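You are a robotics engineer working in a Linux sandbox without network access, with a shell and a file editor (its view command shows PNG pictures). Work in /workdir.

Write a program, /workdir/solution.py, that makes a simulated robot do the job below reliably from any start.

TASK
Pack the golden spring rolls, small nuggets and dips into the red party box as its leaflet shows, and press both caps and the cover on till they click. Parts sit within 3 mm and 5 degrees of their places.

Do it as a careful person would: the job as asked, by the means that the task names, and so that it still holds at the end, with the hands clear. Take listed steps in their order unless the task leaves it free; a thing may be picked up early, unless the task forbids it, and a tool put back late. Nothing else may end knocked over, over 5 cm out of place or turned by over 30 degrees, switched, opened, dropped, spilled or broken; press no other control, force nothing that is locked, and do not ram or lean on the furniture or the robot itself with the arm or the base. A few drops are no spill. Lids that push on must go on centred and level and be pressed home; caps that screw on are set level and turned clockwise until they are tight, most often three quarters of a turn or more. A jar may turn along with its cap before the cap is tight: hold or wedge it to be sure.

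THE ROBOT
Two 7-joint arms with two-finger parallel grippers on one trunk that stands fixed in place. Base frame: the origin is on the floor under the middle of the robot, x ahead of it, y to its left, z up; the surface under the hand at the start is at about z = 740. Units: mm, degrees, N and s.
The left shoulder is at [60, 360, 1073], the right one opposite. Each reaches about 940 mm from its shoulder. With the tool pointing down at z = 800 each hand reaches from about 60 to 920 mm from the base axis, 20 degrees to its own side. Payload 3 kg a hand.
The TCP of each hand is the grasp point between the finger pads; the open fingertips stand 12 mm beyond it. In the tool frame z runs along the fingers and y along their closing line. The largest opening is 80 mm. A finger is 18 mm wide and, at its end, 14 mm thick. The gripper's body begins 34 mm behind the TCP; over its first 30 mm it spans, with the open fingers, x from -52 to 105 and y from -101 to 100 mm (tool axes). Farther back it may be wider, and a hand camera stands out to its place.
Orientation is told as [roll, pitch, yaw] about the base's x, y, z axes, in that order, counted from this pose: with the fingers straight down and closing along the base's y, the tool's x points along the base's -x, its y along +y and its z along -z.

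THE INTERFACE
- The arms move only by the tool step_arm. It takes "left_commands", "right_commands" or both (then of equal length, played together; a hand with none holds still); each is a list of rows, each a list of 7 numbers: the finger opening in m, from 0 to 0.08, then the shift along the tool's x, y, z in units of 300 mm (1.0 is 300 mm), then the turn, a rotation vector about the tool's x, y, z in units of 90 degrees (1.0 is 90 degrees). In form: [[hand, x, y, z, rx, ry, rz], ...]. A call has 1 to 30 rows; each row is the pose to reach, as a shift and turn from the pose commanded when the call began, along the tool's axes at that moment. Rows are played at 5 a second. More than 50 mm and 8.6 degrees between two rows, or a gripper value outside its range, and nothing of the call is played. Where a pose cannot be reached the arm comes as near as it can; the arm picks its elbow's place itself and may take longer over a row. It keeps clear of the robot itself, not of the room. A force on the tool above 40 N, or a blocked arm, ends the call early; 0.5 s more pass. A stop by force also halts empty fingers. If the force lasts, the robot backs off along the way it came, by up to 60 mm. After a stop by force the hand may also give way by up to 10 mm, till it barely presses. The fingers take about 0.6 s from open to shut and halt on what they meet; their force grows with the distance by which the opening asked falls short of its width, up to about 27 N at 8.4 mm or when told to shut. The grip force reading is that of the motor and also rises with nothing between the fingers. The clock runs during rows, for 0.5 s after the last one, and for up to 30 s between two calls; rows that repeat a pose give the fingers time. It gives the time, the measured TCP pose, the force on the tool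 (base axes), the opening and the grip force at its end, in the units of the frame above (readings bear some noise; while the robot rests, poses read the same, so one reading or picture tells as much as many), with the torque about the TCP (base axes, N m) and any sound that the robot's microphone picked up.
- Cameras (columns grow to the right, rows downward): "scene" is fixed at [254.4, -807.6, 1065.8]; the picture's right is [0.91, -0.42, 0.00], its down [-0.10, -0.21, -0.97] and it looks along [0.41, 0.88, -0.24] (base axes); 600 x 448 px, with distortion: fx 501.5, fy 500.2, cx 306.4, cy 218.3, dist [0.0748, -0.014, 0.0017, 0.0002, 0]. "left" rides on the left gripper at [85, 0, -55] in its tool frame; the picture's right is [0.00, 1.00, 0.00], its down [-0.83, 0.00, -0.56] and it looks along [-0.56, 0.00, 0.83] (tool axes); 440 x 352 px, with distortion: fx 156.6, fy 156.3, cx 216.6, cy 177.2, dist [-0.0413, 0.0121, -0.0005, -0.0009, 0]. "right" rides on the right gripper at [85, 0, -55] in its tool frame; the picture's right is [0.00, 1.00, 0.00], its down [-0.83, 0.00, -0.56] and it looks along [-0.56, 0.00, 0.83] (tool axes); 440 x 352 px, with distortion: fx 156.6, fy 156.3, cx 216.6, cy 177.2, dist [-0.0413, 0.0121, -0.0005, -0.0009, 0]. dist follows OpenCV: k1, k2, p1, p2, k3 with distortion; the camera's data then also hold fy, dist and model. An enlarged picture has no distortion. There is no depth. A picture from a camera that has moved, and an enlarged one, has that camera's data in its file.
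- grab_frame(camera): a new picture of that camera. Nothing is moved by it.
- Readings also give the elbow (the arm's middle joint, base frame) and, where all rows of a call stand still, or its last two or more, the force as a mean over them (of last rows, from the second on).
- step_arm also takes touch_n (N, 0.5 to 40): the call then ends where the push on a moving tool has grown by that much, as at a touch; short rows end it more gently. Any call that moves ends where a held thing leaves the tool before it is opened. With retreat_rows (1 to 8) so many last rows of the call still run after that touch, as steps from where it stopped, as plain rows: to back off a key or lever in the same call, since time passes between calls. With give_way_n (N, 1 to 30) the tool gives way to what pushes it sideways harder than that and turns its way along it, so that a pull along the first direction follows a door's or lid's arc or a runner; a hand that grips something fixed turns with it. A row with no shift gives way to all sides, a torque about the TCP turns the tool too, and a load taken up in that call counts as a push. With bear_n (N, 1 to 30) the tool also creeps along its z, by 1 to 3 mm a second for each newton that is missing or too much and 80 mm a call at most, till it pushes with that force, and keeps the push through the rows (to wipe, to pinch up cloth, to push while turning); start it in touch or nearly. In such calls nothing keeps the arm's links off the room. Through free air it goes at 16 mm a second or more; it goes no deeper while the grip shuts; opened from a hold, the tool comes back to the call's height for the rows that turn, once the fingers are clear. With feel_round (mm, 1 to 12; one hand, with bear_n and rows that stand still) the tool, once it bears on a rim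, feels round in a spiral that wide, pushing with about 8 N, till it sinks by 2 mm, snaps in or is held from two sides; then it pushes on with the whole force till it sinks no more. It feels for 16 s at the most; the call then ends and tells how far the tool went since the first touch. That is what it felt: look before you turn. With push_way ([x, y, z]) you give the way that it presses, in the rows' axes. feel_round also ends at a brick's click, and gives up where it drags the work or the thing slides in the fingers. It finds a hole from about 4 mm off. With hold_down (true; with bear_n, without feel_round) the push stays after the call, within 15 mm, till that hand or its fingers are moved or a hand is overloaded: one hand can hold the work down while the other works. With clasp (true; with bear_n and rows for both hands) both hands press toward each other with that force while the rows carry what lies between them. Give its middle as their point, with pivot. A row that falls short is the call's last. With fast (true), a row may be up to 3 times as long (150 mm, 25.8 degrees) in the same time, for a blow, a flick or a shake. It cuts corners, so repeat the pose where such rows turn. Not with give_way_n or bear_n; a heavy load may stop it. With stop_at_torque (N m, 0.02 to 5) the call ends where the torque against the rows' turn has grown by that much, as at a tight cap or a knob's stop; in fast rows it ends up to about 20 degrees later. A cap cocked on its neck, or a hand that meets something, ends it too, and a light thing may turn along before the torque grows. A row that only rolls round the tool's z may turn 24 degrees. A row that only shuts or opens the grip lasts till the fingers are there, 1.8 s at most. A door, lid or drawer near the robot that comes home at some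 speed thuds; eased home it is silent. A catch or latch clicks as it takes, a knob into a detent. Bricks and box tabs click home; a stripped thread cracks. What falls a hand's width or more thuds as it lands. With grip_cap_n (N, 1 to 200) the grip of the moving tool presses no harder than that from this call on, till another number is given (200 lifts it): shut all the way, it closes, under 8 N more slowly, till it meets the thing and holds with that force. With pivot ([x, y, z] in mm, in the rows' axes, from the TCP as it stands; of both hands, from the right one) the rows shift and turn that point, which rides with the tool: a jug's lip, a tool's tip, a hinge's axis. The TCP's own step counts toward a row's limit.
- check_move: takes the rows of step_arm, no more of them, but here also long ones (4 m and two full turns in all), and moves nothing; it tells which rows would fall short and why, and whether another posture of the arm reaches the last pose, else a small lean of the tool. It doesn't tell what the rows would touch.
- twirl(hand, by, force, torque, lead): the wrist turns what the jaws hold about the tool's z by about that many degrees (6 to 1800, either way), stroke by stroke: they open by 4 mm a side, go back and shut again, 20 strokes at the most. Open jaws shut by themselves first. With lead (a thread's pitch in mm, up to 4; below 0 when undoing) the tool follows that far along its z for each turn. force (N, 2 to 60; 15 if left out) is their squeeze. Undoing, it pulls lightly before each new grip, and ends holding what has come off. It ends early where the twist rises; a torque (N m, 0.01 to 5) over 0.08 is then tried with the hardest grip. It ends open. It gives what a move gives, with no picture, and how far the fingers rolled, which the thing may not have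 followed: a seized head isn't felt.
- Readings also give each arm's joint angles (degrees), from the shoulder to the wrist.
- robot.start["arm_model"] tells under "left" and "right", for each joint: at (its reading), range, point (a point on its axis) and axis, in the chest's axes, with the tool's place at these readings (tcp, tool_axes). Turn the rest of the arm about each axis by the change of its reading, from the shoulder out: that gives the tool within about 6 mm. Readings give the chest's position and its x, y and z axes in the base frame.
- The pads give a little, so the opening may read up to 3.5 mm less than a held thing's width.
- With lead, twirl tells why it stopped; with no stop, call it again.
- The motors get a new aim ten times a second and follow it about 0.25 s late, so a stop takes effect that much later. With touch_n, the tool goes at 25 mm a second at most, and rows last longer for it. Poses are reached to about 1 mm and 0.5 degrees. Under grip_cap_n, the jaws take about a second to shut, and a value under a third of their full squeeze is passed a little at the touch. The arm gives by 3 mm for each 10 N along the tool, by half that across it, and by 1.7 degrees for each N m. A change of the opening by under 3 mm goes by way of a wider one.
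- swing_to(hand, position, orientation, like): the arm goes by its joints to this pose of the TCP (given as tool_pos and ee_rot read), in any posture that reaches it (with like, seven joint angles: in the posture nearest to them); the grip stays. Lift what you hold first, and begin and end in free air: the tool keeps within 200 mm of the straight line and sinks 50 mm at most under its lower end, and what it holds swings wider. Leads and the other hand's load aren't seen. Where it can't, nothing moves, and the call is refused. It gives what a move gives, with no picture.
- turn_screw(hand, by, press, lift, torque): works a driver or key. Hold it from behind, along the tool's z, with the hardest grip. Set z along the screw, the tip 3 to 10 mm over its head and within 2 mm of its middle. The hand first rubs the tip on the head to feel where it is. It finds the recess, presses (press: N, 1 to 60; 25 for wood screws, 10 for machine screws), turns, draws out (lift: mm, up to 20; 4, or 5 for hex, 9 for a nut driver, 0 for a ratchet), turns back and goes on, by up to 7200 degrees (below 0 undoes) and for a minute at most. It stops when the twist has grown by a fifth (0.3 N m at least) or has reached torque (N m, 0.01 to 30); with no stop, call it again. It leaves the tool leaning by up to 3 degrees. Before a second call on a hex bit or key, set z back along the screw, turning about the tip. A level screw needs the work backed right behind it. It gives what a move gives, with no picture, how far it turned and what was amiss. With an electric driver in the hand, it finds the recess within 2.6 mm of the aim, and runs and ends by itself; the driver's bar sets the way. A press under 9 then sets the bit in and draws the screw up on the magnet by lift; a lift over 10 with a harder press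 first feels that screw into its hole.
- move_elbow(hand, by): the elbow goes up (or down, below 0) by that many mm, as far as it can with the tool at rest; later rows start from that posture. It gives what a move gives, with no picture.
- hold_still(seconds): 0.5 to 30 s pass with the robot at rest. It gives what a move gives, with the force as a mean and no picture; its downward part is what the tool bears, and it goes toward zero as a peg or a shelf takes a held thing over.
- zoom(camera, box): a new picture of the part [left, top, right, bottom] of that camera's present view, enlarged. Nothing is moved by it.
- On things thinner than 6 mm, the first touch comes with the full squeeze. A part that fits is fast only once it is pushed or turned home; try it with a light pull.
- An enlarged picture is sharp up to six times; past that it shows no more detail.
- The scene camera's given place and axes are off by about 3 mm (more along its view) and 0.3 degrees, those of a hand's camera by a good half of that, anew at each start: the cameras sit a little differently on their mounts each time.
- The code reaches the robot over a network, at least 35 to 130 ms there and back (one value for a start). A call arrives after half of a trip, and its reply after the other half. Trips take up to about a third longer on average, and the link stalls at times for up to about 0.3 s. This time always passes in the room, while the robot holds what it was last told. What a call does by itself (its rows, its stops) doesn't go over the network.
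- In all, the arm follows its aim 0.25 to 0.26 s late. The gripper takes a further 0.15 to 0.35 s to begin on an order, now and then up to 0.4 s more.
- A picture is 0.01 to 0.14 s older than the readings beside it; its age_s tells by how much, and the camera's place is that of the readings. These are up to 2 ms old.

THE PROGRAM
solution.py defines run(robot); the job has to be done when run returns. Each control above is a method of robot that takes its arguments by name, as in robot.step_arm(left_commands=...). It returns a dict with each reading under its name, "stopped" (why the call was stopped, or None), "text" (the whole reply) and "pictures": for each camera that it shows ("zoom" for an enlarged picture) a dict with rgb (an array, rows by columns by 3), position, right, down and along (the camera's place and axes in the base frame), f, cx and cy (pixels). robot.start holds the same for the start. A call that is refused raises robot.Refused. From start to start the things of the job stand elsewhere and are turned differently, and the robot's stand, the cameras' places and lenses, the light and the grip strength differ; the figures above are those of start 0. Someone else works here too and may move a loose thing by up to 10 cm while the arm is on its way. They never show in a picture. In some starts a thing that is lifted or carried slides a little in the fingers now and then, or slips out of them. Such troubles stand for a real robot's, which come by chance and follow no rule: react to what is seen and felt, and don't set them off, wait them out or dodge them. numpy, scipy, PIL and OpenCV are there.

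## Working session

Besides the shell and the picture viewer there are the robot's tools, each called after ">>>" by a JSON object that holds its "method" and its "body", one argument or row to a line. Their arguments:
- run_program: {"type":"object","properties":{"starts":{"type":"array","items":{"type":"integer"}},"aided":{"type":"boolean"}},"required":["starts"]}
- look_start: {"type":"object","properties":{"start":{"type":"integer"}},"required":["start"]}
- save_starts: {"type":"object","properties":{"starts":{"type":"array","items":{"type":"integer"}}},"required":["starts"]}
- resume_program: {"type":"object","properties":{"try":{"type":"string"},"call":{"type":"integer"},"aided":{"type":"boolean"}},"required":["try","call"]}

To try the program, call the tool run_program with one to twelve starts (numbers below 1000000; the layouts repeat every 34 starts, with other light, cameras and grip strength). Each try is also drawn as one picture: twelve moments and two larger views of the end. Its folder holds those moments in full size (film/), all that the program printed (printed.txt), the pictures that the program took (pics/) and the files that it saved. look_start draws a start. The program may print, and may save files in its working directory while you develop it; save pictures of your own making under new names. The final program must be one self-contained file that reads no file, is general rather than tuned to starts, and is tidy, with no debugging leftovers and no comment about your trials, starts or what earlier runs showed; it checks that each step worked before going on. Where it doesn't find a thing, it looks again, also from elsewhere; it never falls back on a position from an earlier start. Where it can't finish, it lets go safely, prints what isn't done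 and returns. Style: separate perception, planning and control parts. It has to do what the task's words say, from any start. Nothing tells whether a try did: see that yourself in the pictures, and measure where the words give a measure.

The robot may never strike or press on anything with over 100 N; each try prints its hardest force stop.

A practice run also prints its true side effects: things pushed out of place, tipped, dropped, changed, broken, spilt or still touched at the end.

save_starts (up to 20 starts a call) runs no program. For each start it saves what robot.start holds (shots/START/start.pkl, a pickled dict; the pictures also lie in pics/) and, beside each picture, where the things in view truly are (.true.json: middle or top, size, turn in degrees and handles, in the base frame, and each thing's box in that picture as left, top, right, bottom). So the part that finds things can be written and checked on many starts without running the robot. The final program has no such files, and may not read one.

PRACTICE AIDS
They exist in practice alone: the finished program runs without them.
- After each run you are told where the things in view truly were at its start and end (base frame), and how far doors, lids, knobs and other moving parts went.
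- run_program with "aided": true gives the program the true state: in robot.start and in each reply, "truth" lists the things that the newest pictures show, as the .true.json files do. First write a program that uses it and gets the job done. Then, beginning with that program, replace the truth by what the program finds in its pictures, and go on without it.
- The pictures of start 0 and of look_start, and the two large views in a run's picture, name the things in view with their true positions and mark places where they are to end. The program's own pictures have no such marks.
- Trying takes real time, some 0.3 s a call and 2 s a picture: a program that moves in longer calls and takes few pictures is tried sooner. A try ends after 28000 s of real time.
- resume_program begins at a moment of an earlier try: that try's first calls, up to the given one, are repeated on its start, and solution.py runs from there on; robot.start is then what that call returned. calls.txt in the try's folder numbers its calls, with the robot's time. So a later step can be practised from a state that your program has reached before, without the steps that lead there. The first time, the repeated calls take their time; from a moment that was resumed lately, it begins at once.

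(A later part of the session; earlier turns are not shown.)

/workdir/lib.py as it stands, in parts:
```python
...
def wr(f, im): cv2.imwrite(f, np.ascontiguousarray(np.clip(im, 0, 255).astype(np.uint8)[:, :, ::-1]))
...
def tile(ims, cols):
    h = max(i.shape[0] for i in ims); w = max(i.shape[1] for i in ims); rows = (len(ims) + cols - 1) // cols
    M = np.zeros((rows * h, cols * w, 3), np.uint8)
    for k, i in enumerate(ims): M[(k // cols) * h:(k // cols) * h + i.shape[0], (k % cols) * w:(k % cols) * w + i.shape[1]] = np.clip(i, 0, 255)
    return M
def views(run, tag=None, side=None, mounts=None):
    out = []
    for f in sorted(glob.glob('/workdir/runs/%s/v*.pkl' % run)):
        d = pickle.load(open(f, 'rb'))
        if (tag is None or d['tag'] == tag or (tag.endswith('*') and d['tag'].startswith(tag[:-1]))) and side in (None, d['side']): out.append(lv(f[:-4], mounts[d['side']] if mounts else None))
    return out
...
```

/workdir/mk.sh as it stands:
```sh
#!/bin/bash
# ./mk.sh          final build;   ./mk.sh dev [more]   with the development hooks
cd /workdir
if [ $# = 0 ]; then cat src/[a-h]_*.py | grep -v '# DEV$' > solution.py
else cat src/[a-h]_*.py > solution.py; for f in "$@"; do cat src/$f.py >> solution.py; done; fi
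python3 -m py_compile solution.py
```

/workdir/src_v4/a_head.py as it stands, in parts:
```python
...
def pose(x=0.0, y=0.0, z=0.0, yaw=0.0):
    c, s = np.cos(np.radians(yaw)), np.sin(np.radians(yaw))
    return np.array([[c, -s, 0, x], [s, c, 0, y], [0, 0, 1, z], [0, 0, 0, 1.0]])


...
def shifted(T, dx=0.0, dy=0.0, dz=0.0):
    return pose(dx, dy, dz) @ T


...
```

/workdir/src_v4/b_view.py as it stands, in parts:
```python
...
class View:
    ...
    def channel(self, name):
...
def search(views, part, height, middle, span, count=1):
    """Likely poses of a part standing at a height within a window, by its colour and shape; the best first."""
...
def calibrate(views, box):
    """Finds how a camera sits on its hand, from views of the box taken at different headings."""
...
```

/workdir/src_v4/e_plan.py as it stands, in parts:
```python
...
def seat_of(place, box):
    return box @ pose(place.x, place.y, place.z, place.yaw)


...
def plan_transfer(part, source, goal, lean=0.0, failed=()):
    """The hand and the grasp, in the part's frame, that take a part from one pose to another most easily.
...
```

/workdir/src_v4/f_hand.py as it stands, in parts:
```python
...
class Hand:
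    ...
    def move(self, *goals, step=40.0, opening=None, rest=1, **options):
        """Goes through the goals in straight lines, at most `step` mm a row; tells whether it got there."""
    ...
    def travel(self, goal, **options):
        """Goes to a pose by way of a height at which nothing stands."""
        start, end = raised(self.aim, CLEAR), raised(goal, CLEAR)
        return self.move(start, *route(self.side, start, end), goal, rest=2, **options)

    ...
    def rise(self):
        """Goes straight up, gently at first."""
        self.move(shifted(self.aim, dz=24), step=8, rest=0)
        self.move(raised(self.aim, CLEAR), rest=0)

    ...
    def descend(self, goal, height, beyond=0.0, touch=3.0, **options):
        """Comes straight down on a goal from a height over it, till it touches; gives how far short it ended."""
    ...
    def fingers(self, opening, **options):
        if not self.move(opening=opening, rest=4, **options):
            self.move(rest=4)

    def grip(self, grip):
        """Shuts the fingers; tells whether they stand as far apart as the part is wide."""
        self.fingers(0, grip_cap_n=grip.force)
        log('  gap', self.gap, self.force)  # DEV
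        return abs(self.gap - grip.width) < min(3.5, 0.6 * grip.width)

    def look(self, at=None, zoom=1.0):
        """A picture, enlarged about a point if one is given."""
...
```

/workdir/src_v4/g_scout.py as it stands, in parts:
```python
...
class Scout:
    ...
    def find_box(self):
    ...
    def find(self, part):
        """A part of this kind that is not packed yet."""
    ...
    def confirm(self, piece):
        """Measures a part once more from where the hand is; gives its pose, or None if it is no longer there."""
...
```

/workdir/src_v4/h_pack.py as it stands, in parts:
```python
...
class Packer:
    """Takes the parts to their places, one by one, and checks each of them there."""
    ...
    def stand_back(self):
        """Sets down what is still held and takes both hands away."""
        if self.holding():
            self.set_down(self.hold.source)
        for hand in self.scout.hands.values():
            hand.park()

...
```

>>> {"method": "resume_program", "body": {
  "try": "034_start25",
  "call": 119,
  "aided": true
}}

```text
start 25: the program ran to its end; ended at 230 s after 1 calls; force stops 0; side effects: none; picture: runs/037_start25/film.png
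truly, at the start (base frame, mm): party box middle [584.0, 112.0, 766.0], turned -100.0 degrees; gold divider middle [595.0, 344.0, 768.0], turned -86.0 degrees; gold divider middle [597.0, 314.0, 768.0], turned -86.0 degrees; roll rack middle [780.0, 190.0, 749.0], turned 0.0 degrees; golden spring roll middle [502.0, -154.0, 755.0], turned 15.0 degrees; golden spring roll middle [515.0, -200.0, 755.0], turned 10.0 degrees; golden spring roll middle [522.0, -248.0, 755.0], turned 14.0 degrees; golden spring roll middle [534.0, -294.0, 755.0], turned 9.0 degrees; small nugget middle [600.0, -142.0, 754.0], turned 20.0 degrees; small nugget middle [613.0, -205.0, 754.0], turned 2.0 degrees; small nugget middle [626.0, -267.0, 754.0], turned 16.0 degrees; small nugget middle [666.0, -128.0, 754.0], turned 6.0 degrees; small nugget middle [679.0, -191.0, 754.0], turned 24.0 degrees; small nugget middle [692.0, -253.0, 754.0], turned 9.0 degrees; chili dip cup middle [805.0, 69.0, 756.0], turned -88.0 degrees; mustard dip cup middle [809.0, -37.0, 756.0], turned -79.0 degrees
truly, at the end (base frame, mm): party box middle [585.0, 113.0, 766.0], turned -100.0 degrees; gold divider middle [570.0, 32.0, 766.0], turned -100.0 degrees; gold divider middle [591.0, 145.0, 766.0], turned -100.0 degrees; roll rack middle [641.0, 195.0, 783.0], turned -100.0 degrees; golden spring roll middle [502.0, -154.0, 755.0], turned 15.0 degrees; golden spring roll middle [515.0, -200.0, 755.0], turned 10.0 degrees; golden spring roll middle [522.0, -248.0, 755.0], turned 14.0 degrees; golden spring roll middle [534.0, -294.0, 755.0], turned 9.0 degrees; small nugget middle [600.0, -142.0, 754.0], turned 20.0 degrees; small nugget middle [613.0, -205.0, 754.0], turned 2.0 degrees; small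 nugget middle [626.0, -267.0, 754.0], turned 16.0 degrees; small nugget middle [666.0, -128.0, 754.0], turned 6.0 degrees; small nugget middle [679.0, -191.0, 754.0], turned 24.0 degrees; small nugget middle [692.0, -253.0, 754.0], turned 9.0 degrees; chili dip cup middle [805.0, 69.0, 756.0], turned -88.0 degrees; mustard dip cup middle [809.0, -37.0, 756.0], turned -79.0 degrees
t: 229.6
left_tool_pos: [460.0, 413.3, 980.9]
left_ee_rot: [0.2, 0.1, -29.4]
left_force: [0.8, 0.4, 0.4]
left_wrist_torque: [-0.02, 0.0, -0.01]
left_finger_gap: 59.8
left_gripper_force: 0.1
left_joint angles: [-52.0, -24.2, 45.5, 151.2, 22.7, 48.4, -54.0]
left_elbow: [59.2, 262.0, 1385.1]
left joints allow a turn about the tool's z of: [170.0, -200.0]
[('roll rack', [641.0, 195.0, 783.0], -100.0, 23)]
```

>>> {"method": "resume_program", "body": {
  "try": "034_start25",
  "call": 116,
  "aided": true
}}

```text
start 25: the program ran to its end; ended at 222 s after 1 calls; force stops 0; side effects: none; picture: runs/038_start25/film.png
truly, at the start (base frame, mm): party box middle [584.0, 112.0, 766.0], turned -100.0 degrees; gold divider middle [595.0, 344.0, 768.0], turned -86.0 degrees; gold divider middle [597.0, 314.0, 768.0], turned -86.0 degrees; roll rack middle [780.0, 190.0, 749.0], turned 0.0 degrees; golden spring roll middle [502.0, -154.0, 755.0], turned 15.0 degrees; golden spring roll middle [515.0, -200.0, 755.0], turned 10.0 degrees; golden spring roll middle [522.0, -248.0, 755.0], turned 14.0 degrees; golden spring roll middle [534.0, -294.0, 755.0], turned 9.0 degrees; small nugget middle [600.0, -142.0, 754.0], turned 20.0 degrees; small nugget middle [613.0, -205.0, 754.0], turned 2.0 degrees; small nugget middle [626.0, -267.0, 754.0], turned 16.0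 degrees; small nugget middle [666.0, -128.0, 754.0], turned 6.0 degrees; small nugget middle [679.0, -191.0, 754.0], turned 24.0 degrees; small nugget middle [692.0, -253.0, 754.0], turned 9.0 degrees; chili dip cup middle [805.0, 69.0, 756.0], turned -88.0 degrees; mustard dip cup middle [809.0, -37.0, 756.0], turned -79.0 degrees
truly, at the end (base frame, mm): party box middle [585.0, 113.0, 766.0], turned -100.0 degrees; gold divider middle [570.0, 32.0, 766.0], turned -100.0 degrees; gold divider middle [591.0, 145.0, 766.0], turned -100.0 degrees; roll rack middle [641.0, 195.0, 783.0], turned -100.0 degrees; golden spring roll middle [502.0, -154.0, 755.0], turned 15.0 degrees; golden spring roll middle [515.0, -200.0, 755.0], turned 10.0 degrees; golden spring roll middle [522.0, -248.0, 755.0], turned 14.0 degrees; golden spring roll middle [534.0, -294.0, 755.0], turned 9.0 degrees; small nugget middle [600.0, -142.0, 754.0], turned 20.0 degrees; small nugget middle [613.0, -205.0, 754.0], turned 2.0 degrees; small nugget middle [626.0, -267.0, 754.0], turned 16.0 degrees; small nugget middle [666.0, -128.0, 754.0], turned 6.0 degrees; small nugget middle [679.0, -191.0, 754.0], turned 24.0 degrees; small nugget middle [692.0, -253.0, 754.0], turned 9.0 degrees; chili dip cup middle [805.0, 69.0, 756.0], turned -88.0 degrees; mustard dip cup middle [809.0, -37.0, 756.0], turned -79.0 degrees
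t: 222.0
left_tool_pos: [601.7, 201.9, 769.0]
left_ee_rot: [-0.1, 0.3, 169.6]
left_force: [0.9, 0.3, 0.5]
left_mean force: [-0.07, 0.0, 0.03]
left_wrist_torque: [0.0, -0.03, 0.0]
left_finger_gap: 59.7
left_gripper_force: 0.0
left_joint angles: [-24.9, 43.1, 38.7, 119.1, -48.9, 34.6, -141.8]
left_elbow: [321.6, 425.6, 1259.2]
left joints allow a turn about the tool's z of: [70.0, -330.0]
[('roll rack', [641.0, 195.0, 783.0], -100.0, 23)]
```

>>> {"method": "resume_program", "body": {
  "try": "034_start25",
  "call": 117,
  "aided": true
}}

```text
start 25: the program ran to its end; ended at 223 s after 1 calls; force stops 0; side effects: none; picture: runs/039_start25/film.png
truly, at the start (base frame, mm): party box middle [584.0, 112.0, 766.0], turned -100.0 degrees; gold divider middle [595.0, 344.0, 768.0], turned -86.0 degrees; gold divider middle [597.0, 314.0, 768.0], turned -86.0 degrees; roll rack middle [780.0, 190.0, 749.0], turned 0.0 degrees; golden spring roll middle [502.0, -154.0, 755.0], turned 15.0 degrees; golden spring roll middle [515.0, -200.0, 755.0], turned 10.0 degrees; golden spring roll middle [522.0, -248.0, 755.0], turned 14.0 degrees; golden spring roll middle [534.0, -294.0, 755.0], turned 9.0 degrees; small nugget middle [600.0, -142.0, 754.0], turned 20.0 degrees; small nugget middle [613.0, -205.0, 754.0], turned 2.0 degrees; small nugget middle [626.0, -267.0, 754.0], turned 16.0 degrees; small nugget middle [666.0, -128.0, 754.0], turned 6.0 degrees; small nugget middle [679.0, -191.0, 754.0], turned 24.0 degrees; small nugget middle [692.0, -253.0, 754.0], turned 9.0 degrees; chili dip cup middle [805.0, 69.0, 756.0], turned -88.0 degrees; mustard dip cup middle [809.0, -37.0, 756.0], turned -79.0 degrees
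truly, at the end (base frame, mm): party box middle [585.0, 113.0, 766.0], turned -100.0 degrees; gold divider middle [570.0, 32.0, 766.0], turned -100.0 degrees; gold divider middle [591.0, 145.0, 766.0], turned -100.0 degrees; roll rack middle [641.0, 195.0, 783.0], turned -100.0 degrees; golden spring roll middle [502.0, -154.0, 755.0], turned 15.0 degrees; golden spring roll middle [515.0, -200.0, 755.0], turned 10.0 degrees; golden spring roll middle [522.0, -248.0, 755.0], turned 14.0 degrees; golden spring roll middle [534.0, -294.0, 755.0], turned 9.0 degrees; small nugget middle [600.0, -142.0, 754.0], turned 20.0 degrees; small nugget middle [613.0, -205.0, 754.0], turned 2.0 degrees; small nugget middle [626.0, -267.0, 754.0], turned 16.0 degrees; small nugget middle [666.0, -128.0, 754.0], turned 6.0 degrees; small nugget middle [679.0, -191.0, 754.0], turned 24.0 degrees; small nugget middle [692.0, -253.0, 754.0], turned 9.0 degrees; chili dip cup middle [805.0, 69.0, 756.0], turned -88.0 degrees; mustard dip cup middle [809.0, -37.0, 756.0], turned -79.0 degrees
t: 223.3
left_tool_pos: [601.5, 201.7, 792.4]
left_ee_rot: [-0.1, 0.4, 169.6]
left_force: [0.9, 0.4, 0.5]
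left_wrist_torque: [-0.01, 0.0, -0.01]
left_finger_gap: 59.8
left_gripper_force: 0.1
left_joint angles: [-26.8, 40.3, 41.3, 120.3, -46.5, 36.2, -143.3]
left_elbow: [309.2, 424.0, 1274.1]
left joints allow a turn about the tool's z of: [70.0, -330.0]
[('roll rack', [641.0, 195.0, 783.0], -100.0, 23)]
```

```bash
cd /workdir && cat > solution.py <<'EOF'
def run(robot):
    print('\n'.join(l for l in robot.start['text'].split('\n') if l.startswith(('t:', 'left_tool', 'left_ee', 'left_finger', 'stop'))))
    r = robot.grab_frame(camera='scene')
    print([(t['name'], t['centre'], t['yaw'], t['tilt']) for t in r['truth'] if 'rack' in t['name']])
EOF
```

```text
(no output)
```

>>> {"method": "resume_program", "body": {
  "try": "034_start25",
  "call": 114,
  "aided": true
}}

```text
start 25: the program ran to its end; ended at 216 s after 1 calls; force stops 0; side effects: party rack is still touched; picture: runs/040_start25/film.png
truly, at the start (base frame, mm): party box middle [584.0, 112.0, 766.0], turned -100.0 degrees; gold divider middle [595.0, 344.0, 768.0], turned -86.0 degrees; gold divider middle [597.0, 314.0, 768.0], turned -86.0 degrees; roll rack middle [780.0, 190.0, 749.0], turned 0.0 degrees; golden spring roll middle [502.0, -154.0, 755.0], turned 15.0 degrees; golden spring roll middle [515.0, -200.0, 755.0], turned 10.0 degrees; golden spring roll middle [522.0, -248.0, 755.0], turned 14.0 degrees; golden spring roll middle [534.0, -294.0, 755.0], turned 9.0 degrees; small nugget middle [600.0, -142.0, 754.0], turned 20.0 degrees; small nugget middle [613.0, -205.0, 754.0], turned 2.0 degrees; small nugget middle [626.0, -267.0, 754.0], turned 16.0 degrees; small nugget middle [666.0, -128.0, 754.0], turned 6.0 degrees; small nugget middle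 [679.0, -191.0, 754.0], turned 24.0 degrees; small nugget middle [692.0, -253.0, 754.0], turned 9.0 degrees; chili dip cup middle [805.0, 69.0, 756.0], turned -88.0 degrees; mustard dip cup middle [809.0, -37.0, 756.0], turned -79.0 degrees
truly, at the end (base frame, mm): party box middle [585.0, 112.0, 766.0], turned -100.0 degrees; gold divider middle [570.0, 32.0, 766.0], turned -100.0 degrees; gold divider middle [590.0, 143.0, 766.0], turned -100.0 degrees; roll rack middle [661.0, 191.0, 808.0], turned -100.0 degrees; golden spring roll middle [502.0, -154.0, 755.0], turned 15.0 degrees; golden spring roll middle [515.0, -200.0, 755.0], turned 10.0 degrees; golden spring roll middle [522.0, -248.0, 755.0], turned 14.0 degrees; golden spring roll middle [534.0, -294.0, 755.0], turned 9.0 degrees; small nugget middle [600.0, -142.0, 754.0], turned 20.0 degrees; small nugget middle [613.0, -205.0, 754.0], turned 2.0 degrees; small nugget middle [626.0, -267.0, 754.0], turned 16.0 degrees; small nugget middle [666.0, -128.0, 754.0], turned 6.0 degrees; small nugget middle [679.0, -191.0, 754.0], turned 24.0 degrees; small nugget middle [692.0, -253.0, 754.0], turned 9.0 degrees; chili dip cup middle [805.0, 69.0, 756.0], turned -88.0 degrees; mustard dip cup middle [809.0, -37.0, 756.0], turned -79.0 degrees
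t: 216.1
left_tool_pos: [601.6, 201.7, 818.9]
left_ee_rot: [-0.2, 0.1, 169.6]
left_finger_gap: 55.7
[('roll rack', [661.0, 191.0, 808.0], -100.0, 0)]
```

>>> {"method": "resume_program", "body": {
  "try": "034_start25",
  "call": 110,
  "aided": true
}}

```text
start 25: the program ran to its end; ended at 211 s after 1 calls; force stops 0; side effects: party rack is still touched; picture: runs/041_start25/film.png
truly, at the start (base frame, mm): party box middle [584.0, 112.0, 766.0], turned -100.0 degrees; gold divider middle [595.0, 344.0, 768.0], turned -86.0 degrees; gold divider middle [597.0, 314.0, 768.0], turned -86.0 degrees; roll rack middle [780.0, 190.0, 749.0], turned 0.0 degrees; golden spring roll middle [502.0, -154.0, 755.0], turned 15.0 degrees; golden spring roll middle [515.0, -200.0, 755.0], turned 10.0 degrees; golden spring roll middle [522.0, -248.0, 755.0], turned 14.0 degrees; golden spring roll middle [534.0, -294.0, 755.0], turned 9.0 degrees; small nugget middle [600.0, -142.0, 754.0], turned 20.0 degrees; small nugget middle [613.0, -205.0, 754.0], turned 2.0 degrees; small nugget middle [626.0, -267.0, 754.0], turned 16.0 degrees; small nugget middle [666.0, -128.0, 754.0], turned 6.0 degrees; small nugget middle [679.0, -191.0, 754.0], turned 24.0 degrees; small nugget middle [692.0, -253.0, 754.0], turned 9.0 degrees; chili dip cup middle [805.0, 69.0, 756.0], turned -88.0 degrees; mustard dip cup middle [809.0, -37.0, 756.0], turned -79.0 degrees
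truly, at the end (base frame, mm): party box middle [585.0, 112.0, 766.0], turned -100.0 degrees; gold divider middle [570.0, 32.0, 766.0], turned -100.0 degrees; gold divider middle [590.0, 143.0, 766.0], turned -100.0 degrees; roll rack middle [661.0, 191.0, 849.0], turned -100.0 degrees; golden spring roll middle [502.0, -154.0, 755.0], turned 15.0 degrees; golden spring roll middle [515.0, -200.0, 755.0], turned 10.0 degrees; golden spring roll middle [522.0, -248.0, 755.0], turned 14.0 degrees; golden spring roll middle [534.0, -294.0, 755.0], turned 9.0 degrees; small nugget middle [600.0, -142.0, 754.0], turned 20.0 degrees; small nugget middle [613.0, -205.0, 754.0], turned 2.0 degrees; small nugget middle [626.0, -267.0, 754.0], turned 16.0 degrees; small nugget middle [666.0, -128.0, 754.0], turned 6.0 degrees; small nugget middle [679.0, -191.0, 754.0], turned 24.0 degrees; small nugget middle [692.0, -253.0, 754.0], turned 9.0 degrees; chili dip cup middle [805.0, 69.0, 756.0], turned -88.0 degrees; mustard dip cup middle [809.0, -37.0, 756.0], turned -79.0 degrees

[('roll rack', [661.0, 191.0, 849.0], -100.0, 0)]
```

```bash
cd /workdir && python3 - <<'EOF'
import glob,re,numpy as np,collections
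np.set_printoptions(precision=1,suppress=True)
D=collections.defaultdict(list)
for f in sorted(glob.glob('runs/0[1-3][0-9]_*/log.txt')):
    if int(f[5:8])<14: continue
    part=None; resc=False
    for l in open(f):
        m=re.search(r'== (\w+)',l)
        if m: part=m[1]; resc=False
        if 'RESCUE' in l: resc=True
        m=re.search(r'held T\[(.*?)\] t(\d+)',l)
        if m and not resc:
            e=[float(x) for x in m[1].split()]; t=int(m[2]); t=min(t,180-t)
            D[part].append(e+[t])
            if np.linalg.norm(e[:3])<90 and (np.linalg.norm(e[:3])>2.5 or abs(e[3])>4 or t>4): print(f[5:-8],part,np.array(e),t)
for p,v in D.items(): print(p,len(v))
EOF
```

```text
014_start42 divider [0.8 0.1 5.8 0.2] 0
014_start43 nugget [ 0.2  0.4 -1.1  5.7] 0
014_start43 nugget [ 0.7 -0.1  0.2  6.1] 0
014_start44 roll [-1.   0.  -1.6  0.3] 5
014_start47 nugget [ 1.7 -0.2 -0.5  4.7] 0
014_start50 divider [-0.4 -0.3  5.8  0.3] 0
014_start50 nugget [0.2 0.6 0.  5.2] 0
017_start69 divider [ 0.3 -0.  -5.7  0.3] 0
017_start69 roll [0.3 0.3 3.8 1.3] 0
017_start69 nugget [ 0.4 -0.1 -0.6  6. ] 0
017_start85 roll [ 0.8 -0.2  4.4  1.1] 0
028_start102 nugget [-0.6  0.  -0.1 -5.3] 0
028_start105 divider [0.9 0.3 6.4 0. ] 0
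028_start105 nugget [-0.4  0.3  0.2  4.6] 0
028_start105 nugget [-0.9  0.2  0.5 -4.1] 0
028_start108 divider [ 0.3  0.2 -4.3  0.4] 0
028_start112 roll [ 1.7 -0.3  4.2  0.6] 0
029_start37 divider [-1.6 -0.  -4.8 -0.2] 0
029_start37 divider [25.4 -0.2 -7.9 -0.5] 0
030_start52 divider [-2.1  0.5  2.2 -0.1] 0
033_start138 roll [ 0.2  0.3 -1.2  0.4] 6
033_start143 rack [-0.7 -0.5 -4.7 -0.5] 0
033_start143 roll [ 1.1 -0.1  3.3 -0.1] 2
033_start143 nugget [ 0.7 -0.6 -0.5  6.2] 0
033_start143 nugget [ 1.  -0.2 -0.5  4.6] 0
033_start145 divider [-2.5 -0.5  0.6  0.5] 0
033_start152 nugget [ 1.6  0.   0.2 11.3] 0
033_start155 divider [ 0.1  0.1 -4.5 -0.4] 0
033_start155 rack [-0.4  0.4 -3.6  0.1] 0
033_start155 roll [0.8 0.4 4.3 0.6] 0
035_start25 nugget [ 1.3 -0.  -1.2  4.4] 0
divider 82
rack 34
roll 136
nugget 204
mustard 34
chili 34
```

```bash
cd /workdir && cat > src/x_grip.py <<'EOF'
def run(robot):
    robot = Spy(robot)
    rng = np.random.default_rng(int(abs(robot.start['left_tool_pos'][0]) * 10))
    p = Packer(robot); s = p.scout
    s.find_box()
    for side in ("right", "left"): s.calibrate(side)
    for part, top in ((DIVIDER, 70), (RACK, 72), (ROLL, 40), (ROLL, 40), (NUGGET, 15), (NUGGET, 15), (COVER, 25)):
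        place = [q for q in LEAFLET if q.part is part][0]
        piece = s.find(part)
        plan = plan_transfer(part, piece.pose, seat_of(place, s.box))
        if not plan: continue
        hand = s.use(plan.side)
        hand.travel(plan.source @ plan.grasp @ pose(z=-60 - part.size[0] / 6), opening=80)
        source = s.confirm(piece)
        if source is None: continue
        g = GRIPS[part]
        for dx in [0, rng.uniform(8, top), -rng.uniform(8, top)] + ([rng.choice([-1, 1]) * rng.uniform(8, top)] if top > 50 else []):
            tool = source @ pose(x=dx) @ plan.grasp
            if hand.descend(tool, 25, opening=g.opening) < 3:
                ok = hand.grip(g)
                DEV['tag'] = 'grip ' + part.name; DEV['extra'] = dict(source=source, dx=dx, shape=part.shapes.index(piece.shape), ok=ok)
                hand.look()
                hand.fingers(g.opening)
            hand.move(shifted(hand.aim, dz=25), step=8)
        hand.rise()
    p.stand_back()
EOF
./mk.sh dev x_grip
```

```text
(no output)
```

>>> {"method": "run_program", "body": {
  "starts": [170,173,176,179,182,185,188]
}}

```text
start 170: the program ran to its end; ended at 547 s after 346 calls; force stops 0; side effects: none; picture: runs/042_start170/film.png
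truly, at the start (base frame, mm): party box middle [557.0, 101.0, 766.0], turned -81.0 degrees; gold divider middle [552.0, 340.0, 768.0], turned -102.0 degrees; gold divider middle [546.0, 310.0, 768.0], turned -102.0 degrees; roll rack middle [751.0, 271.0, 749.0], turned 3.0 degrees; golden spring roll middle [503.0, -166.0, 755.0], turned 13.0 degrees; golden spring roll middle [515.0, -213.0, 755.0], turned 8.0 degrees; golden spring roll middle [520.0, -261.0, 755.0], turned 12.0 degrees; golden spring roll middle [532.0, -307.0, 755.0], turned 7.0 degrees; small nugget middle [601.0, -157.0, 754.0], turned 18.0 degrees; small nugget middle [612.0, -220.0, 754.0], turned 0.0 degrees; small nugget middle [624.0, -283.0, 754.0], turned 14.0 degrees; small nugget middle [668.0, -145.0, 754.0], turned 4.0 degrees; small nugget middle [679.0, -208.0, 754.0], turned 22.0 degrees; small nugget middle [691.0, -271.0, 754.0], turned 7.0 degrees; chili dip cup middle [725.0, 114.0, 756.0], turned -82.0 degrees; mustard dip cup middle [739.0, -35.0, 756.0], turned -117.0 degrees
truly, at the end (base frame, mm): party box middle [557.0, 101.0, 766.0], turned -81.0 degrees; gold divider middle [552.0, 340.0, 768.0], turned -102.0 degrees; gold divider middle [546.0, 310.0, 768.0], turned -102.0 degrees; roll rack middle [751.0, 271.0, 749.0], turned 3.0 degrees; golden spring roll middle [503.0, -166.0, 755.0], turned 13.0 degrees; golden spring roll middle [515.0, -213.0, 755.0], turned 9.0 degrees; golden spring roll middle [520.0, -261.0, 755.0], turned 12.0 degrees; golden spring roll middle [532.0, -308.0, 755.0], turned 8.0 degrees; small nugget middle [601.0, -157.0, 754.0], turned 18.0 degrees; small nugget middle [612.0, -220.0, 754.0], turned 0.0 degrees; small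 nugget middle [624.0, -282.0, 754.0], turned 14.0 degrees; small nugget middle [668.0, -145.0, 754.0], turned 4.0 degrees; small nugget middle [679.0, -208.0, 754.0], turned 22.0 degrees; small nugget middle [691.0, -271.0, 754.0], turned 7.0 degrees; chili dip cup middle [725.0, 114.0, 756.0], turned -82.0 degrees; mustard dip cup middle [739.0, -35.0, 756.0], turned -117.0 degrees

start 173: the program ran to its end; ended at 506 s after 314 calls; force stops 0; side effects: none; picture: runs/042_start173/film.png
truly, at the start (base frame, mm): party box middle [579.0, 99.0, 766.0], turned -90.0 degrees; gold divider middle [558.0, 333.0, 768.0], turned -94.0 degrees; gold divider middle [556.0, 303.0, 768.0], turned -94.0 degrees; roll rack middle [761.0, 190.0, 749.0], turned 0.0 degrees; golden spring roll middle [551.0, -123.0, 755.0], turned -1.0 degrees; golden spring roll middle [551.0, -171.0, 755.0], turned -6.0 degrees; golden spring roll middle [544.0, -218.0, 755.0], turned -2.0 degrees; golden spring roll middle [544.0, -266.0, 755.0], turned -7.0 degrees; small nugget middle [648.0, -138.0, 754.0], turned 4.0 degrees; small nugget middle [644.0, -201.0, 754.0], turned -14.0 degrees; small nugget middle [639.0, -265.0, 754.0], turned 0.0 degrees; small nugget middle [716.0, -143.0, 754.0], turned -10.0 degrees; small nugget middle [711.0, -206.0, 754.0], turned 8.0 degrees; small nugget middle [707.0, -270.0, 754.0], turned -7.0 degrees; chili dip cup middle [736.0, 61.0, 756.0], turned -97.0 degrees; mustard dip cup middle [752.0, -32.0, 756.0], turned -76.0 degrees
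truly, at the end (base frame, mm): party box middle [579.0, 99.0, 766.0], turned -90.0 degrees; gold divider middle [558.0, 333.0, 768.0], turned -94.0 degrees; gold divider middle [556.0, 303.0, 768.0], turned -94.0 degrees; roll rack middle [761.0, 190.0, 749.0], turned 0.0 degrees; golden spring roll middle [551.0, -122.0, 755.0], turned -1.0 degrees; golden spring roll middle [550.0, -174.0, 755.0], turned -4.0 degrees; golden spring roll middle [544.0, -218.0, 755.0], turned -3.0 degrees; golden spring roll middle [544.0, -269.0, 755.0], turned -5.0 degrees; small nugget middle [648.0, -138.0, 754.0], turned 3.0 degrees; small nugget middle [644.0, -201.0, 754.0], turned -14.0 degrees; small nugget middle [639.0, -265.0, 754.0], turned 0.0 degrees; small nugget middle [716.0, -142.0, 754.0], turned -10.0 degrees; small nugget middle [711.0, -206.0, 754.0], turned 8.0 degrees; small nugget middle [707.0, -270.0, 754.0], turned -7.0 degrees; chili dip cup middle [736.0, 61.0, 756.0], turned -97.0 degrees; mustard dip cup middle [752.0, -32.0, 756.0], turned -76.0 degrees

start 176: the program ran to its end; ended at 522 s after 319 calls; force stops 0; side effects: none; picture: runs/042_start176/film.png
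truly, at the start (base frame, mm): party box middle [579.0, 115.0, 766.0], turned -92.0 degrees; gold divider middle [654.0, 345.0, 768.0], turned -95.0 degrees; gold divider middle [651.0, 315.0, 768.0], turned -95.0 degrees; roll rack middle [761.0, 183.0, 749.0], turned -4.0 degrees; golden spring roll middle [493.0, -113.0, 755.0], turned -12.0 degrees; golden spring roll middle [484.0, -160.0, 755.0], turned -17.0 degrees; golden spring roll middle [469.0, -206.0, 755.0], turned -13.0 degrees; golden spring roll middle [459.0, -253.0, 755.0], turned -18.0 degrees; small nugget middle [586.0, -145.0, 754.0], turned -7.0 degrees; small nugget middle [570.0, -207.0, 754.0], turned -25.0 degrees; small nugget middle [553.0, -269.0, 754.0], turned -11.0 degrees; small nugget middle [652.0, -163.0, 754.0], turned -21.0 degrees; small nugget middle [635.0, -224.0, 754.0], turned -3.0 degrees; small nugget middle [619.0, -286.0, 754.0], turned -18.0 degrees; chili dip cup middle [759.0, 56.0, 756.0], turned -79.0 degrees; mustard dip cup middle [766.0, -31.0, 756.0], turned -93.0 degrees
truly, at the end (base frame, mm): party box middle [579.0, 115.0, 766.0], turned -92.0 degrees; gold divider middle [654.0, 345.0, 768.0], turned -95.0 degrees; gold divider middle [651.0, 315.0, 768.0], turned -95.0 degrees; roll rack middle [762.0, 183.0, 749.0], turned -4.0 degrees; golden spring roll middle [493.0, -113.0, 755.0], turned -12.0 degrees; golden spring roll middle [484.0, -159.0, 755.0], turned -16.0 degrees; golden spring roll middle [469.0, -206.0, 755.0], turned -14.0 degrees; golden spring roll middle [459.0, -253.0, 755.0], turned -17.0 degrees; small nugget middle [585.0, -146.0, 754.0], turned -7.0 degrees; small nugget middle [570.0, -207.0, 754.0], turned -25.0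 degrees; small nugget middle [553.0, -269.0, 754.0], turned -11.0 degrees; small nugget middle [652.0, -163.0, 754.0], turned -21.0 degrees; small nugget middle [635.0, -225.0, 754.0], turned -2.0 degrees; small nugget middle [619.0, -286.0, 754.0], turned -18.0 degrees; chili dip cup middle [759.0, 56.0, 756.0], turned -79.0 degrees; mustard dip cup middle [766.0, -31.0, 756.0], turned -93.0 degrees

start 179: the program crashed; ended at 367 s after 219 calls; force stops 0; side effects: none; picture: runs/042_start179/film.png
truly, at the start (base frame, mm): party box middle [586.0, 119.0, 766.0], turned -88.0 degrees; gold divider middle [586.0, 342.0, 768.0], turned -79.0 degrees; gold divider middle [592.0, 313.0, 768.0], turned -79.0 degrees; roll rack middle [771.0, 205.0, 749.0], turned -6.0 degrees; golden spring roll middle [506.0, -143.0, 755.0], turned 2.0 degrees; golden spring roll middle [508.0, -191.0, 755.0], turned -3.0 degrees; golden spring roll middle [505.0, -239.0, 755.0], turned 1.0 degrees; golden spring roll middle [507.0, -287.0, 755.0], turned -4.0 degrees; small nugget middle [604.0, -152.0, 754.0], turned 7.0 degrees; small nugget middle [603.0, -216.0, 754.0], turned -11.0 degrees; small nugget middle [603.0, -280.0, 754.0], turned 3.0 degrees; small nugget middle [672.0, -153.0, 754.0], turned -7.0 degrees; small nugget middle [671.0, -217.0, 754.0], turned 11.0 degrees; small nugget middle [671.0, -281.0, 754.0], turned -4.0 degrees; chili dip cup middle [755.0, 76.0, 756.0], turned -75.0 degrees; mustard dip cup middle [764.0, -66.0, 756.0], turned -76.0 degrees
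truly, at the end (base frame, mm): party box middle [586.0, 119.0, 766.0], turned -88.0 degrees; gold divider middle [586.0, 342.0, 768.0], turned -79.0 degrees; gold divider middle [592.0, 313.0, 768.0], turned -79.0 degrees; roll rack middle [771.0, 206.0, 749.0], turned -6.0 degrees; golden spring roll middle [506.0, -143.0, 755.0], turned 2.0 degrees; golden spring roll middle [508.0, -191.0, 755.0], turned -3.0 degrees; golden spring roll middle [505.0, -239.0, 755.0], turned 1.0 degrees; golden spring roll middle [507.0, -287.0, 755.0], turned -4.0 degrees; small nugget middle [604.0, -152.0, 754.0], turned 7.0 degrees; small nugget middle [603.0, -216.0, 754.0], turned -11.0 degrees; small nugget middle [603.0, -280.0, 754.0], turned 3.0 degrees; small nugget middle [672.0, -153.0, 754.0], turned -7.0 degrees; small nugget middle [671.0, -217.0, 754.0], turned 11.0 degrees; small nugget middle [671.0, -281.0, 754.0], turned -4.0 degrees; chili dip cup middle [755.0, 76.0, 756.0], turned -75.0 degrees; mustard dip cup middle [764.0, -66.0, 756.0], turned -76.0 degrees
Traceback (most recent call last):
  File "solution.py", line 1551, in run
    piece = s.find(part)
  File "solution.py", line 1136, in find
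    raise Unfinished("no %s was found" % part.name)
<run_path>.Unfinished: no roll was found

start 182: the program ran to its end; ended at 589 s after 385 calls; force stops 0; side effects: none; picture: runs/042_start182/film.png
truly, at the start (base frame, mm): party box middle [584.0, 113.0, 766.0], turned -82.0 degrees; gold divider middle [598.0, 340.0, 768.0], turned -88.0 degrees; gold divider middle [599.0, 310.0, 768.0], turned -88.0 degrees; roll rack middle [769.0, 197.0, 749.0], turned -4.0 degrees; golden spring roll middle [529.0, -147.0, 755.0], turned 0.0 degrees; golden spring roll middle [529.0, -195.0, 755.0], turned -5.0 degrees; golden spring roll middle [524.0, -243.0, 755.0], turned -1.0 degrees; golden spring roll middle [525.0, -291.0, 755.0], turned -6.0 degrees; small nugget middle [626.0, -160.0, 754.0], turned 5.0 degrees; small nugget middle [623.0, -224.0, 754.0], turned -13.0 degrees; small nugget middle [620.0, -288.0, 754.0], turned 1.0 degrees; small nugget middle [694.0, -164.0, 754.0], turned -9.0 degrees; small nugget middle [691.0, -228.0, 754.0], turned 9.0 degrees; small nugget middle [688.0, -291.0, 754.0], turned -6.0 degrees; chili dip cup middle [756.0, 41.0, 756.0], turned -81.0 degrees; mustard dip cup middle [784.0, -51.0, 756.0], turned -108.0 degrees
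truly, at the end (base frame, mm): party box middle [584.0, 113.0, 766.0], turned -82.0 degrees; gold divider middle [598.0, 340.0, 768.0], turned -88.0 degrees; gold divider middle [599.0, 311.0, 768.0], turned -88.0 degrees; roll rack middle [769.0, 197.0, 749.0], turned -4.0 degrees; golden spring roll middle [529.0, -147.0, 755.0], turned -1.0 degrees; golden spring roll middle [529.0, -196.0, 755.0], turned -4.0 degrees; golden spring roll middle [525.0, -243.0, 755.0], turned 0.0 degrees; golden spring roll middle [525.0, -293.0, 755.0], turned -4.0 degrees; small nugget middle [626.0, -161.0, 754.0], turned 5.0 degrees; small nugget middle [623.0, -224.0, 754.0], turned -13.0 degrees; small nugget middle [620.0, -290.0, 754.0], turned 1.0 degrees; small nugget middle [694.0, -164.0, 754.0], turned -9.0 degrees; small nugget middle [691.0, -228.0, 754.0], turned 9.0 degrees; small nugget middle [688.0, -291.0, 754.0], turned -6.0 degrees; chili dip cup middle [756.0, 41.0, 756.0], turned -81.0 degrees; mustard dip cup middle [784.0, -51.0, 756.0], turned -108.0 degrees

start 185: the program ran to its end; ended at 564 s after 363 calls; force stops 0; side effects: none; picture: runs/042_start185/film.png
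truly, at the start (base frame, mm): party box middle [570.0, 22.0, 766.0], turned -90.0 degrees; gold divider middle [695.0, 235.0, 768.0], turned -89.0 degrees; gold divider middle [695.0, 205.0, 768.0], turned -89.0 degrees; roll rack middle [780.0, 90.0, 749.0], turned 0.0 degrees; golden spring roll middle [586.0, -233.0, 755.0], turned 5.0 degrees; golden spring roll middle [591.0, -281.0, 755.0], turned 0.0 degrees; golden spring roll middle [589.0, -329.0, 755.0], turned 4.0 degrees; golden spring roll middle [594.0, -377.0, 755.0], turned -1.0 degrees; small nugget middle [684.0, -237.0, 754.0], turned 10.0 degrees; small nugget middle [687.0, -301.0, 754.0], turned -8.0 degrees; small nugget middle [689.0, -365.0, 754.0], turned 6.0 degrees; small nugget middle [752.0, -235.0, 754.0], turned -4.0 degrees; small nugget middle [754.0, -299.0, 754.0], turned 14.0 degrees; small nugget middle [757.0, -363.0, 754.0], turned -1.0 degrees; chili dip cup middle [740.0, -40.0, 756.0], turned -94.0 degrees; mustard dip cup middle [789.0, -129.0, 756.0], turned -94.0 degrees
truly, at the end (base frame, mm): party box middle [570.0, 22.0, 766.0], turned -90.0 degrees; gold divider middle [694.0, 235.0, 768.0], turned -89.0 degrees; gold divider middle [695.0, 205.0, 768.0], turned -89.0 degrees; roll rack middle [780.0, 90.0, 749.0], turned 0.0 degrees; golden spring roll middle [586.0, -233.0, 755.0], turned 5.0 degrees; golden spring roll middle [591.0, -279.0, 755.0], turned 2.0 degrees; golden spring roll middle [589.0, -329.0, 755.0], turned 5.0 degrees; golden spring roll middle [595.0, -381.0, 755.0], turned -1.0 degrees; small nugget middle [684.0, -237.0, 754.0], turned 10.0 degrees; small nugget middle [687.0, -301.0, 754.0], turned -8.0 degrees; small nugget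 middle [689.0, -366.0, 754.0], turned 7.0 degrees; small nugget middle [752.0, -235.0, 754.0], turned -4.0 degrees; small nugget middle [755.0, -299.0, 754.0], turned 14.0 degrees; small nugget middle [757.0, -363.0, 754.0], turned -1.0 degrees; chili dip cup middle [740.0, -40.0, 756.0], turned -94.0 degrees; mustard dip cup middle [789.0, -129.0, 756.0], turned -94.0 degrees

start 188: the program ran to its end; ended at 579 s after 366 calls; force stops 0; side effects: none; picture: runs/042_start188/film.png
truly, at the start (base frame, mm): party box middle [560.0, 87.0, 766.0], turned -88.0 degrees; gold divider middle [718.0, 351.0, 768.0], turned -88.0 degrees; gold divider middle [718.0, 321.0, 768.0], turned -88.0 degrees; roll rack middle [749.0, 187.0, 749.0], turned -14.0 degrees; golden spring roll middle [558.0, -140.0, 755.0], turned -8.0 degrees; golden spring roll middle [551.0, -188.0, 755.0], turned -13.0 degrees; golden spring roll middle [539.0, -234.0, 755.0], turned -9.0 degrees; golden spring roll middle [533.0, -282.0, 755.0], turned -14.0 degrees; small nugget middle [652.0, -167.0, 754.0], turned -3.0 degrees; small nugget middle [640.0, -230.0, 754.0], turned -21.0 degrees; small nugget middle [627.0, -292.0, 754.0], turned -7.0 degrees; small nugget middle [719.0, -180.0, 754.0], turned -17.0 degrees; small nugget middle [707.0, -243.0, 754.0], turned 1.0 degrees; small nugget middle [694.0, -306.0, 754.0], turned -14.0 degrees; chili dip cup middle [761.0, 42.0, 756.0], turned -103.0 degrees; mustard dip cup middle [785.0, -35.0, 756.0], turned -86.0 degrees
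truly, at the end (base frame, mm): party box middle [560.0, 87.0, 766.0], turned -88.0 degrees; gold divider middle [718.0, 351.0, 768.0], turned -89.0 degrees; gold divider middle [719.0, 321.0, 768.0], turned -89.0 degrees; roll rack middle [749.0, 187.0, 749.0], turned -14.0 degrees; golden spring roll middle [558.0, -140.0, 755.0], turned -9.0 degrees; golden spring roll middle [551.0, -188.0, 755.0], turned -13.0 degrees; golden spring roll middle [539.0, -234.0, 755.0], turned -10.0 degrees; golden spring roll middle [533.0, -282.0, 755.0], turned -14.0 degrees; small nugget middle [652.0, -167.0, 754.0], turned -3.0 degrees; small nugget middle [640.0, -230.0, 754.0], turned -21.0 degrees; small nugget middle [627.0, -292.0, 754.0], turned -7.0 degrees; small nugget middle [719.0, -180.0, 754.0], turned -17.0 degrees; small nugget middle [707.0, -243.0, 754.0], turned 1.0 degrees; small nugget middle [694.0, -307.0, 754.0], turned -14.0 degrees; chili dip cup middle [761.0, 42.0, 756.0], turned -103.0 degrees; mustard dip cup middle [785.0, -35.0, 756.0], turned -86.0 degrees
```

```bash
cd /workdir && grep -E "sightings roll|close roll|mount" runs/042_start179/log.txt | sed 's/  */ /g' | cut -c1-220 | head -20; python3 - <<'EOF'
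from lib import *
vs=views('042_start179','survey')[:6]
for v in vs: print(v.d['side'], v.d['balance'])
ims=[cv2.resize(v.raw,(440,352)) for v in vs[:3]]+[cv2.resize(cv2.cvtColor(np.clip(v.channel('is food')*2.55,0,255).astype(np.uint8),cv2.COLOR_GRAY2RGB),(440,352)) for v in vs[:3]]
wr('viz/a.png',tile(ims,3))
EOF
```

```text
[34 60] mount right 6 [-0.8 -1.8 4.2 0.2 0.1 0. ] [585.7 118.6 740. -88.3] 0.9485609308022045
[48 86] mount left 6 [ 1.1 1.5 1. 0. -0.2 -0. ] [585.7 118.5 739.9 -88.4] 0.9553626782393057
[141 226] sightings roll [(0.75, 528.0, 634.0), (0.6, 552.0, 300.0), (0.59, 622.0, 314.0), (0.52, 416.0, 600.0), (0.5, 550.0, 332.0)]
[143 233] close roll v032 0.62 [531. 649.6 742.7 -89.7] 0.43 7 T?
[169 274] sightings roll [(0.67, 500.0, 594.0)]
[189 311] sightings roll [(0.53, 528.0, 638.0), (0.52, 558.0, 306.0)]
[191 318] close roll v052 0.68 [534.4 649. 733.2 -89.9] 0.61 2 T?
[211 350] sightings roll [(0.74, 530.0, 634.0), (0.6, 554.0, 300.0), (0.59, 624.0, 316.0), (0.52, 418.0, 602.0)]
[213 357] close roll v061 0.70 [530.8 650.6 746. -89.9] 0.42 6 T?
right [0.82 1.   0.9 ]
right [0.82 1.   0.9 ]
left [1.02 1.   1.  ]
left [1.02 1.   1.  ]
left [1.02 1.   1.  ]
left [1.02 1.   1.  ]
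```

View /workdir/viz/a.png

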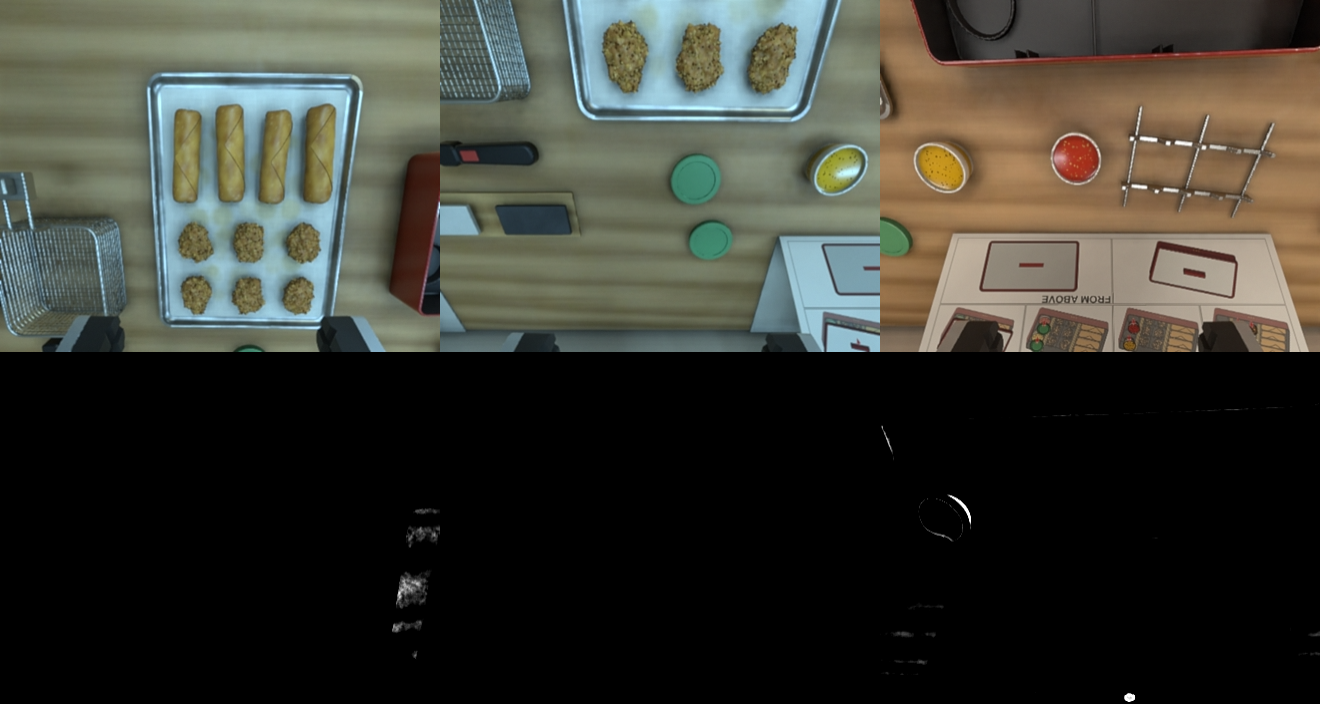

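>>> {"method": "save_starts", "body": {
  "starts": [179,204,205,206,207,208,209,210,211,212,213,214,215,216,217,218,219,220,221,222]
}}

```text
shots/179: start.pkl, pics/000_scene.true.json, pics/000_right.true.json, pics/000_left.true.json
shots/204: start.pkl, pics/000_scene.true.json, pics/000_right.true.json, pics/000_left.true.json
shots/205: start.pkl, pics/000_scene.true.json, pics/000_right.true.json, pics/000_left.true.json
shots/206: start.pkl, pics/000_scene.true.json, pics/000_right.true.json, pics/000_left.true.json
shots/207: start.pkl, pics/000_scene.true.json, pics/000_right.true.json, pics/000_left.true.json
shots/208: start.pkl, pics/000_scene.true.json, pics/000_right.true.json, pics/000_left.true.json
shots/209: start.pkl, pics/000_scene.true.json, pics/000_right.true.json, pics/000_left.true.json
shots/210: start.pkl, pics/000_scene.true.json, pics/000_right.true.json, pics/000_left.true.json
shots/211: start.pkl, pics/000_scene.true.json, pics/000_right.true.json, pics/000_left.true.json
shots/212: start.pkl, pics/000_scene.true.json, pics/000_right.true.json, pics/000_left.true.json
shots/213: start.pkl, pics/000_scene.true.json, pics/000_right.true.json, pics/000_left.true.json
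shots/214: start.pkl, pics/000_scene.true.json, pics/000_right.true.json, pics/000_left.true.json
shots/215: start.pkl, pics/000_scene.true.json, pics/000_right.true.json, pics/000_left.true.json
shots/216: start.pkl, pics/000_scene.true.json, pics/000_right.true.json, pics/000_left.true.json
shots/217: start.pkl, pics/000_scene.true.json, pics/000_right.true.json, pics/000_left.true.json
shots/218: start.pkl, pics/000_scene.true.json, pics/000_right.true.json, pics/000_left.true.json
shots/219: start.pkl, pics/000_scene.true.json, pics/000_right.true.json, pics/000_left.true.json
shots/220: start.pkl, pics/000_scene.true.json, pics/000_right.true.json, pics/000_left.true.json
shots/221: start.pkl, pics/000_scene.true.json, pics/000_right.true.json, pics/000_left.true.json
shots/222: start.pkl, pics/000_scene.true.json, pics/000_right.true.json, pics/000_left.true.json
```

```bash
cd /workdir && ls shots | tr '\n' ' '; ls shots/179 shots/179/pics
```

```text
0 1 10 11 12 13 14 15 16 17 179 18 19 2 204 205 206 207 208 209 210 211 212 213 214 215 216 217 218 219 220 221 222 3 4 5 6 7 8 9 shots/179:
pics
start.pkl

shots/179/pics:
000_left.json
000_left.png
000_left.true.json
000_right.json
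000_right.png
000_right.true.json
000_scene.json
000_scene.png
000_scene.true.json
```

>>> {"method": "save_starts", "body": {
  "starts": [238,239,240,241,242,243,244,245,246,247,248,249,250,251,252,253,254,255,256,257]
}}

```text
shots/238: start.pkl, pics/000_scene.true.json, pics/000_right.true.json, pics/000_left.true.json
shots/239: start.pkl, pics/000_scene.true.json, pics/000_right.true.json, pics/000_left.true.json
shots/240: start.pkl, pics/000_scene.true.json, pics/000_right.true.json, pics/000_left.true.json
shots/241: start.pkl, pics/000_scene.true.json, pics/000_right.true.json, pics/000_left.true.json
shots/242: start.pkl, pics/000_scene.true.json, pics/000_right.true.json, pics/000_left.true.json
shots/243: start.pkl, pics/000_scene.true.json, pics/000_right.true.json, pics/000_left.true.json
shots/244: start.pkl, pics/000_scene.true.json, pics/000_right.true.json, pics/000_left.true.json
shots/245: start.pkl, pics/000_scene.true.json, pics/000_right.true.json, pics/000_left.true.json
shots/246: start.pkl, pics/000_scene.true.json, pics/000_right.true.json, pics/000_left.true.json
shots/247: start.pkl, pics/000_scene.true.json, pics/000_right.true.json, pics/000_left.true.json
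shots/248: start.pkl, pics/000_scene.true.json, pics/000_right.true.json, pics/000_left.true.json
shots/249: start.pkl, pics/000_scene.true.json, pics/000_right.true.json, pics/000_left.true.json
shots/250: start.pkl, pics/000_scene.true.json, pics/000_right.true.json, pics/000_left.true.json
shots/251: start.pkl, pics/000_scene.true.json, pics/000_right.true.json, pics/000_left.true.json
shots/252: start.pkl, pics/000_scene.true.json, pics/000_right.true.json, pics/000_left.true.json
shots/253: start.pkl, pics/000_scene.true.json, pics/000_right.true.json, pics/000_left.true.json
shots/254: start.pkl, pics/000_scene.true.json, pics/000_right.true.json, pics/000_left.true.json
shots/255: start.pkl, pics/000_scene.true.json, pics/000_right.true.json, pics/000_left.true.json
shots/256: start.pkl, pics/000_scene.true.json, pics/000_right.true.json, pics/000_left.true.json
shots/257: start.pkl, pics/000_scene.true.json, pics/000_right.true.json, pics/000_left.true.json
```

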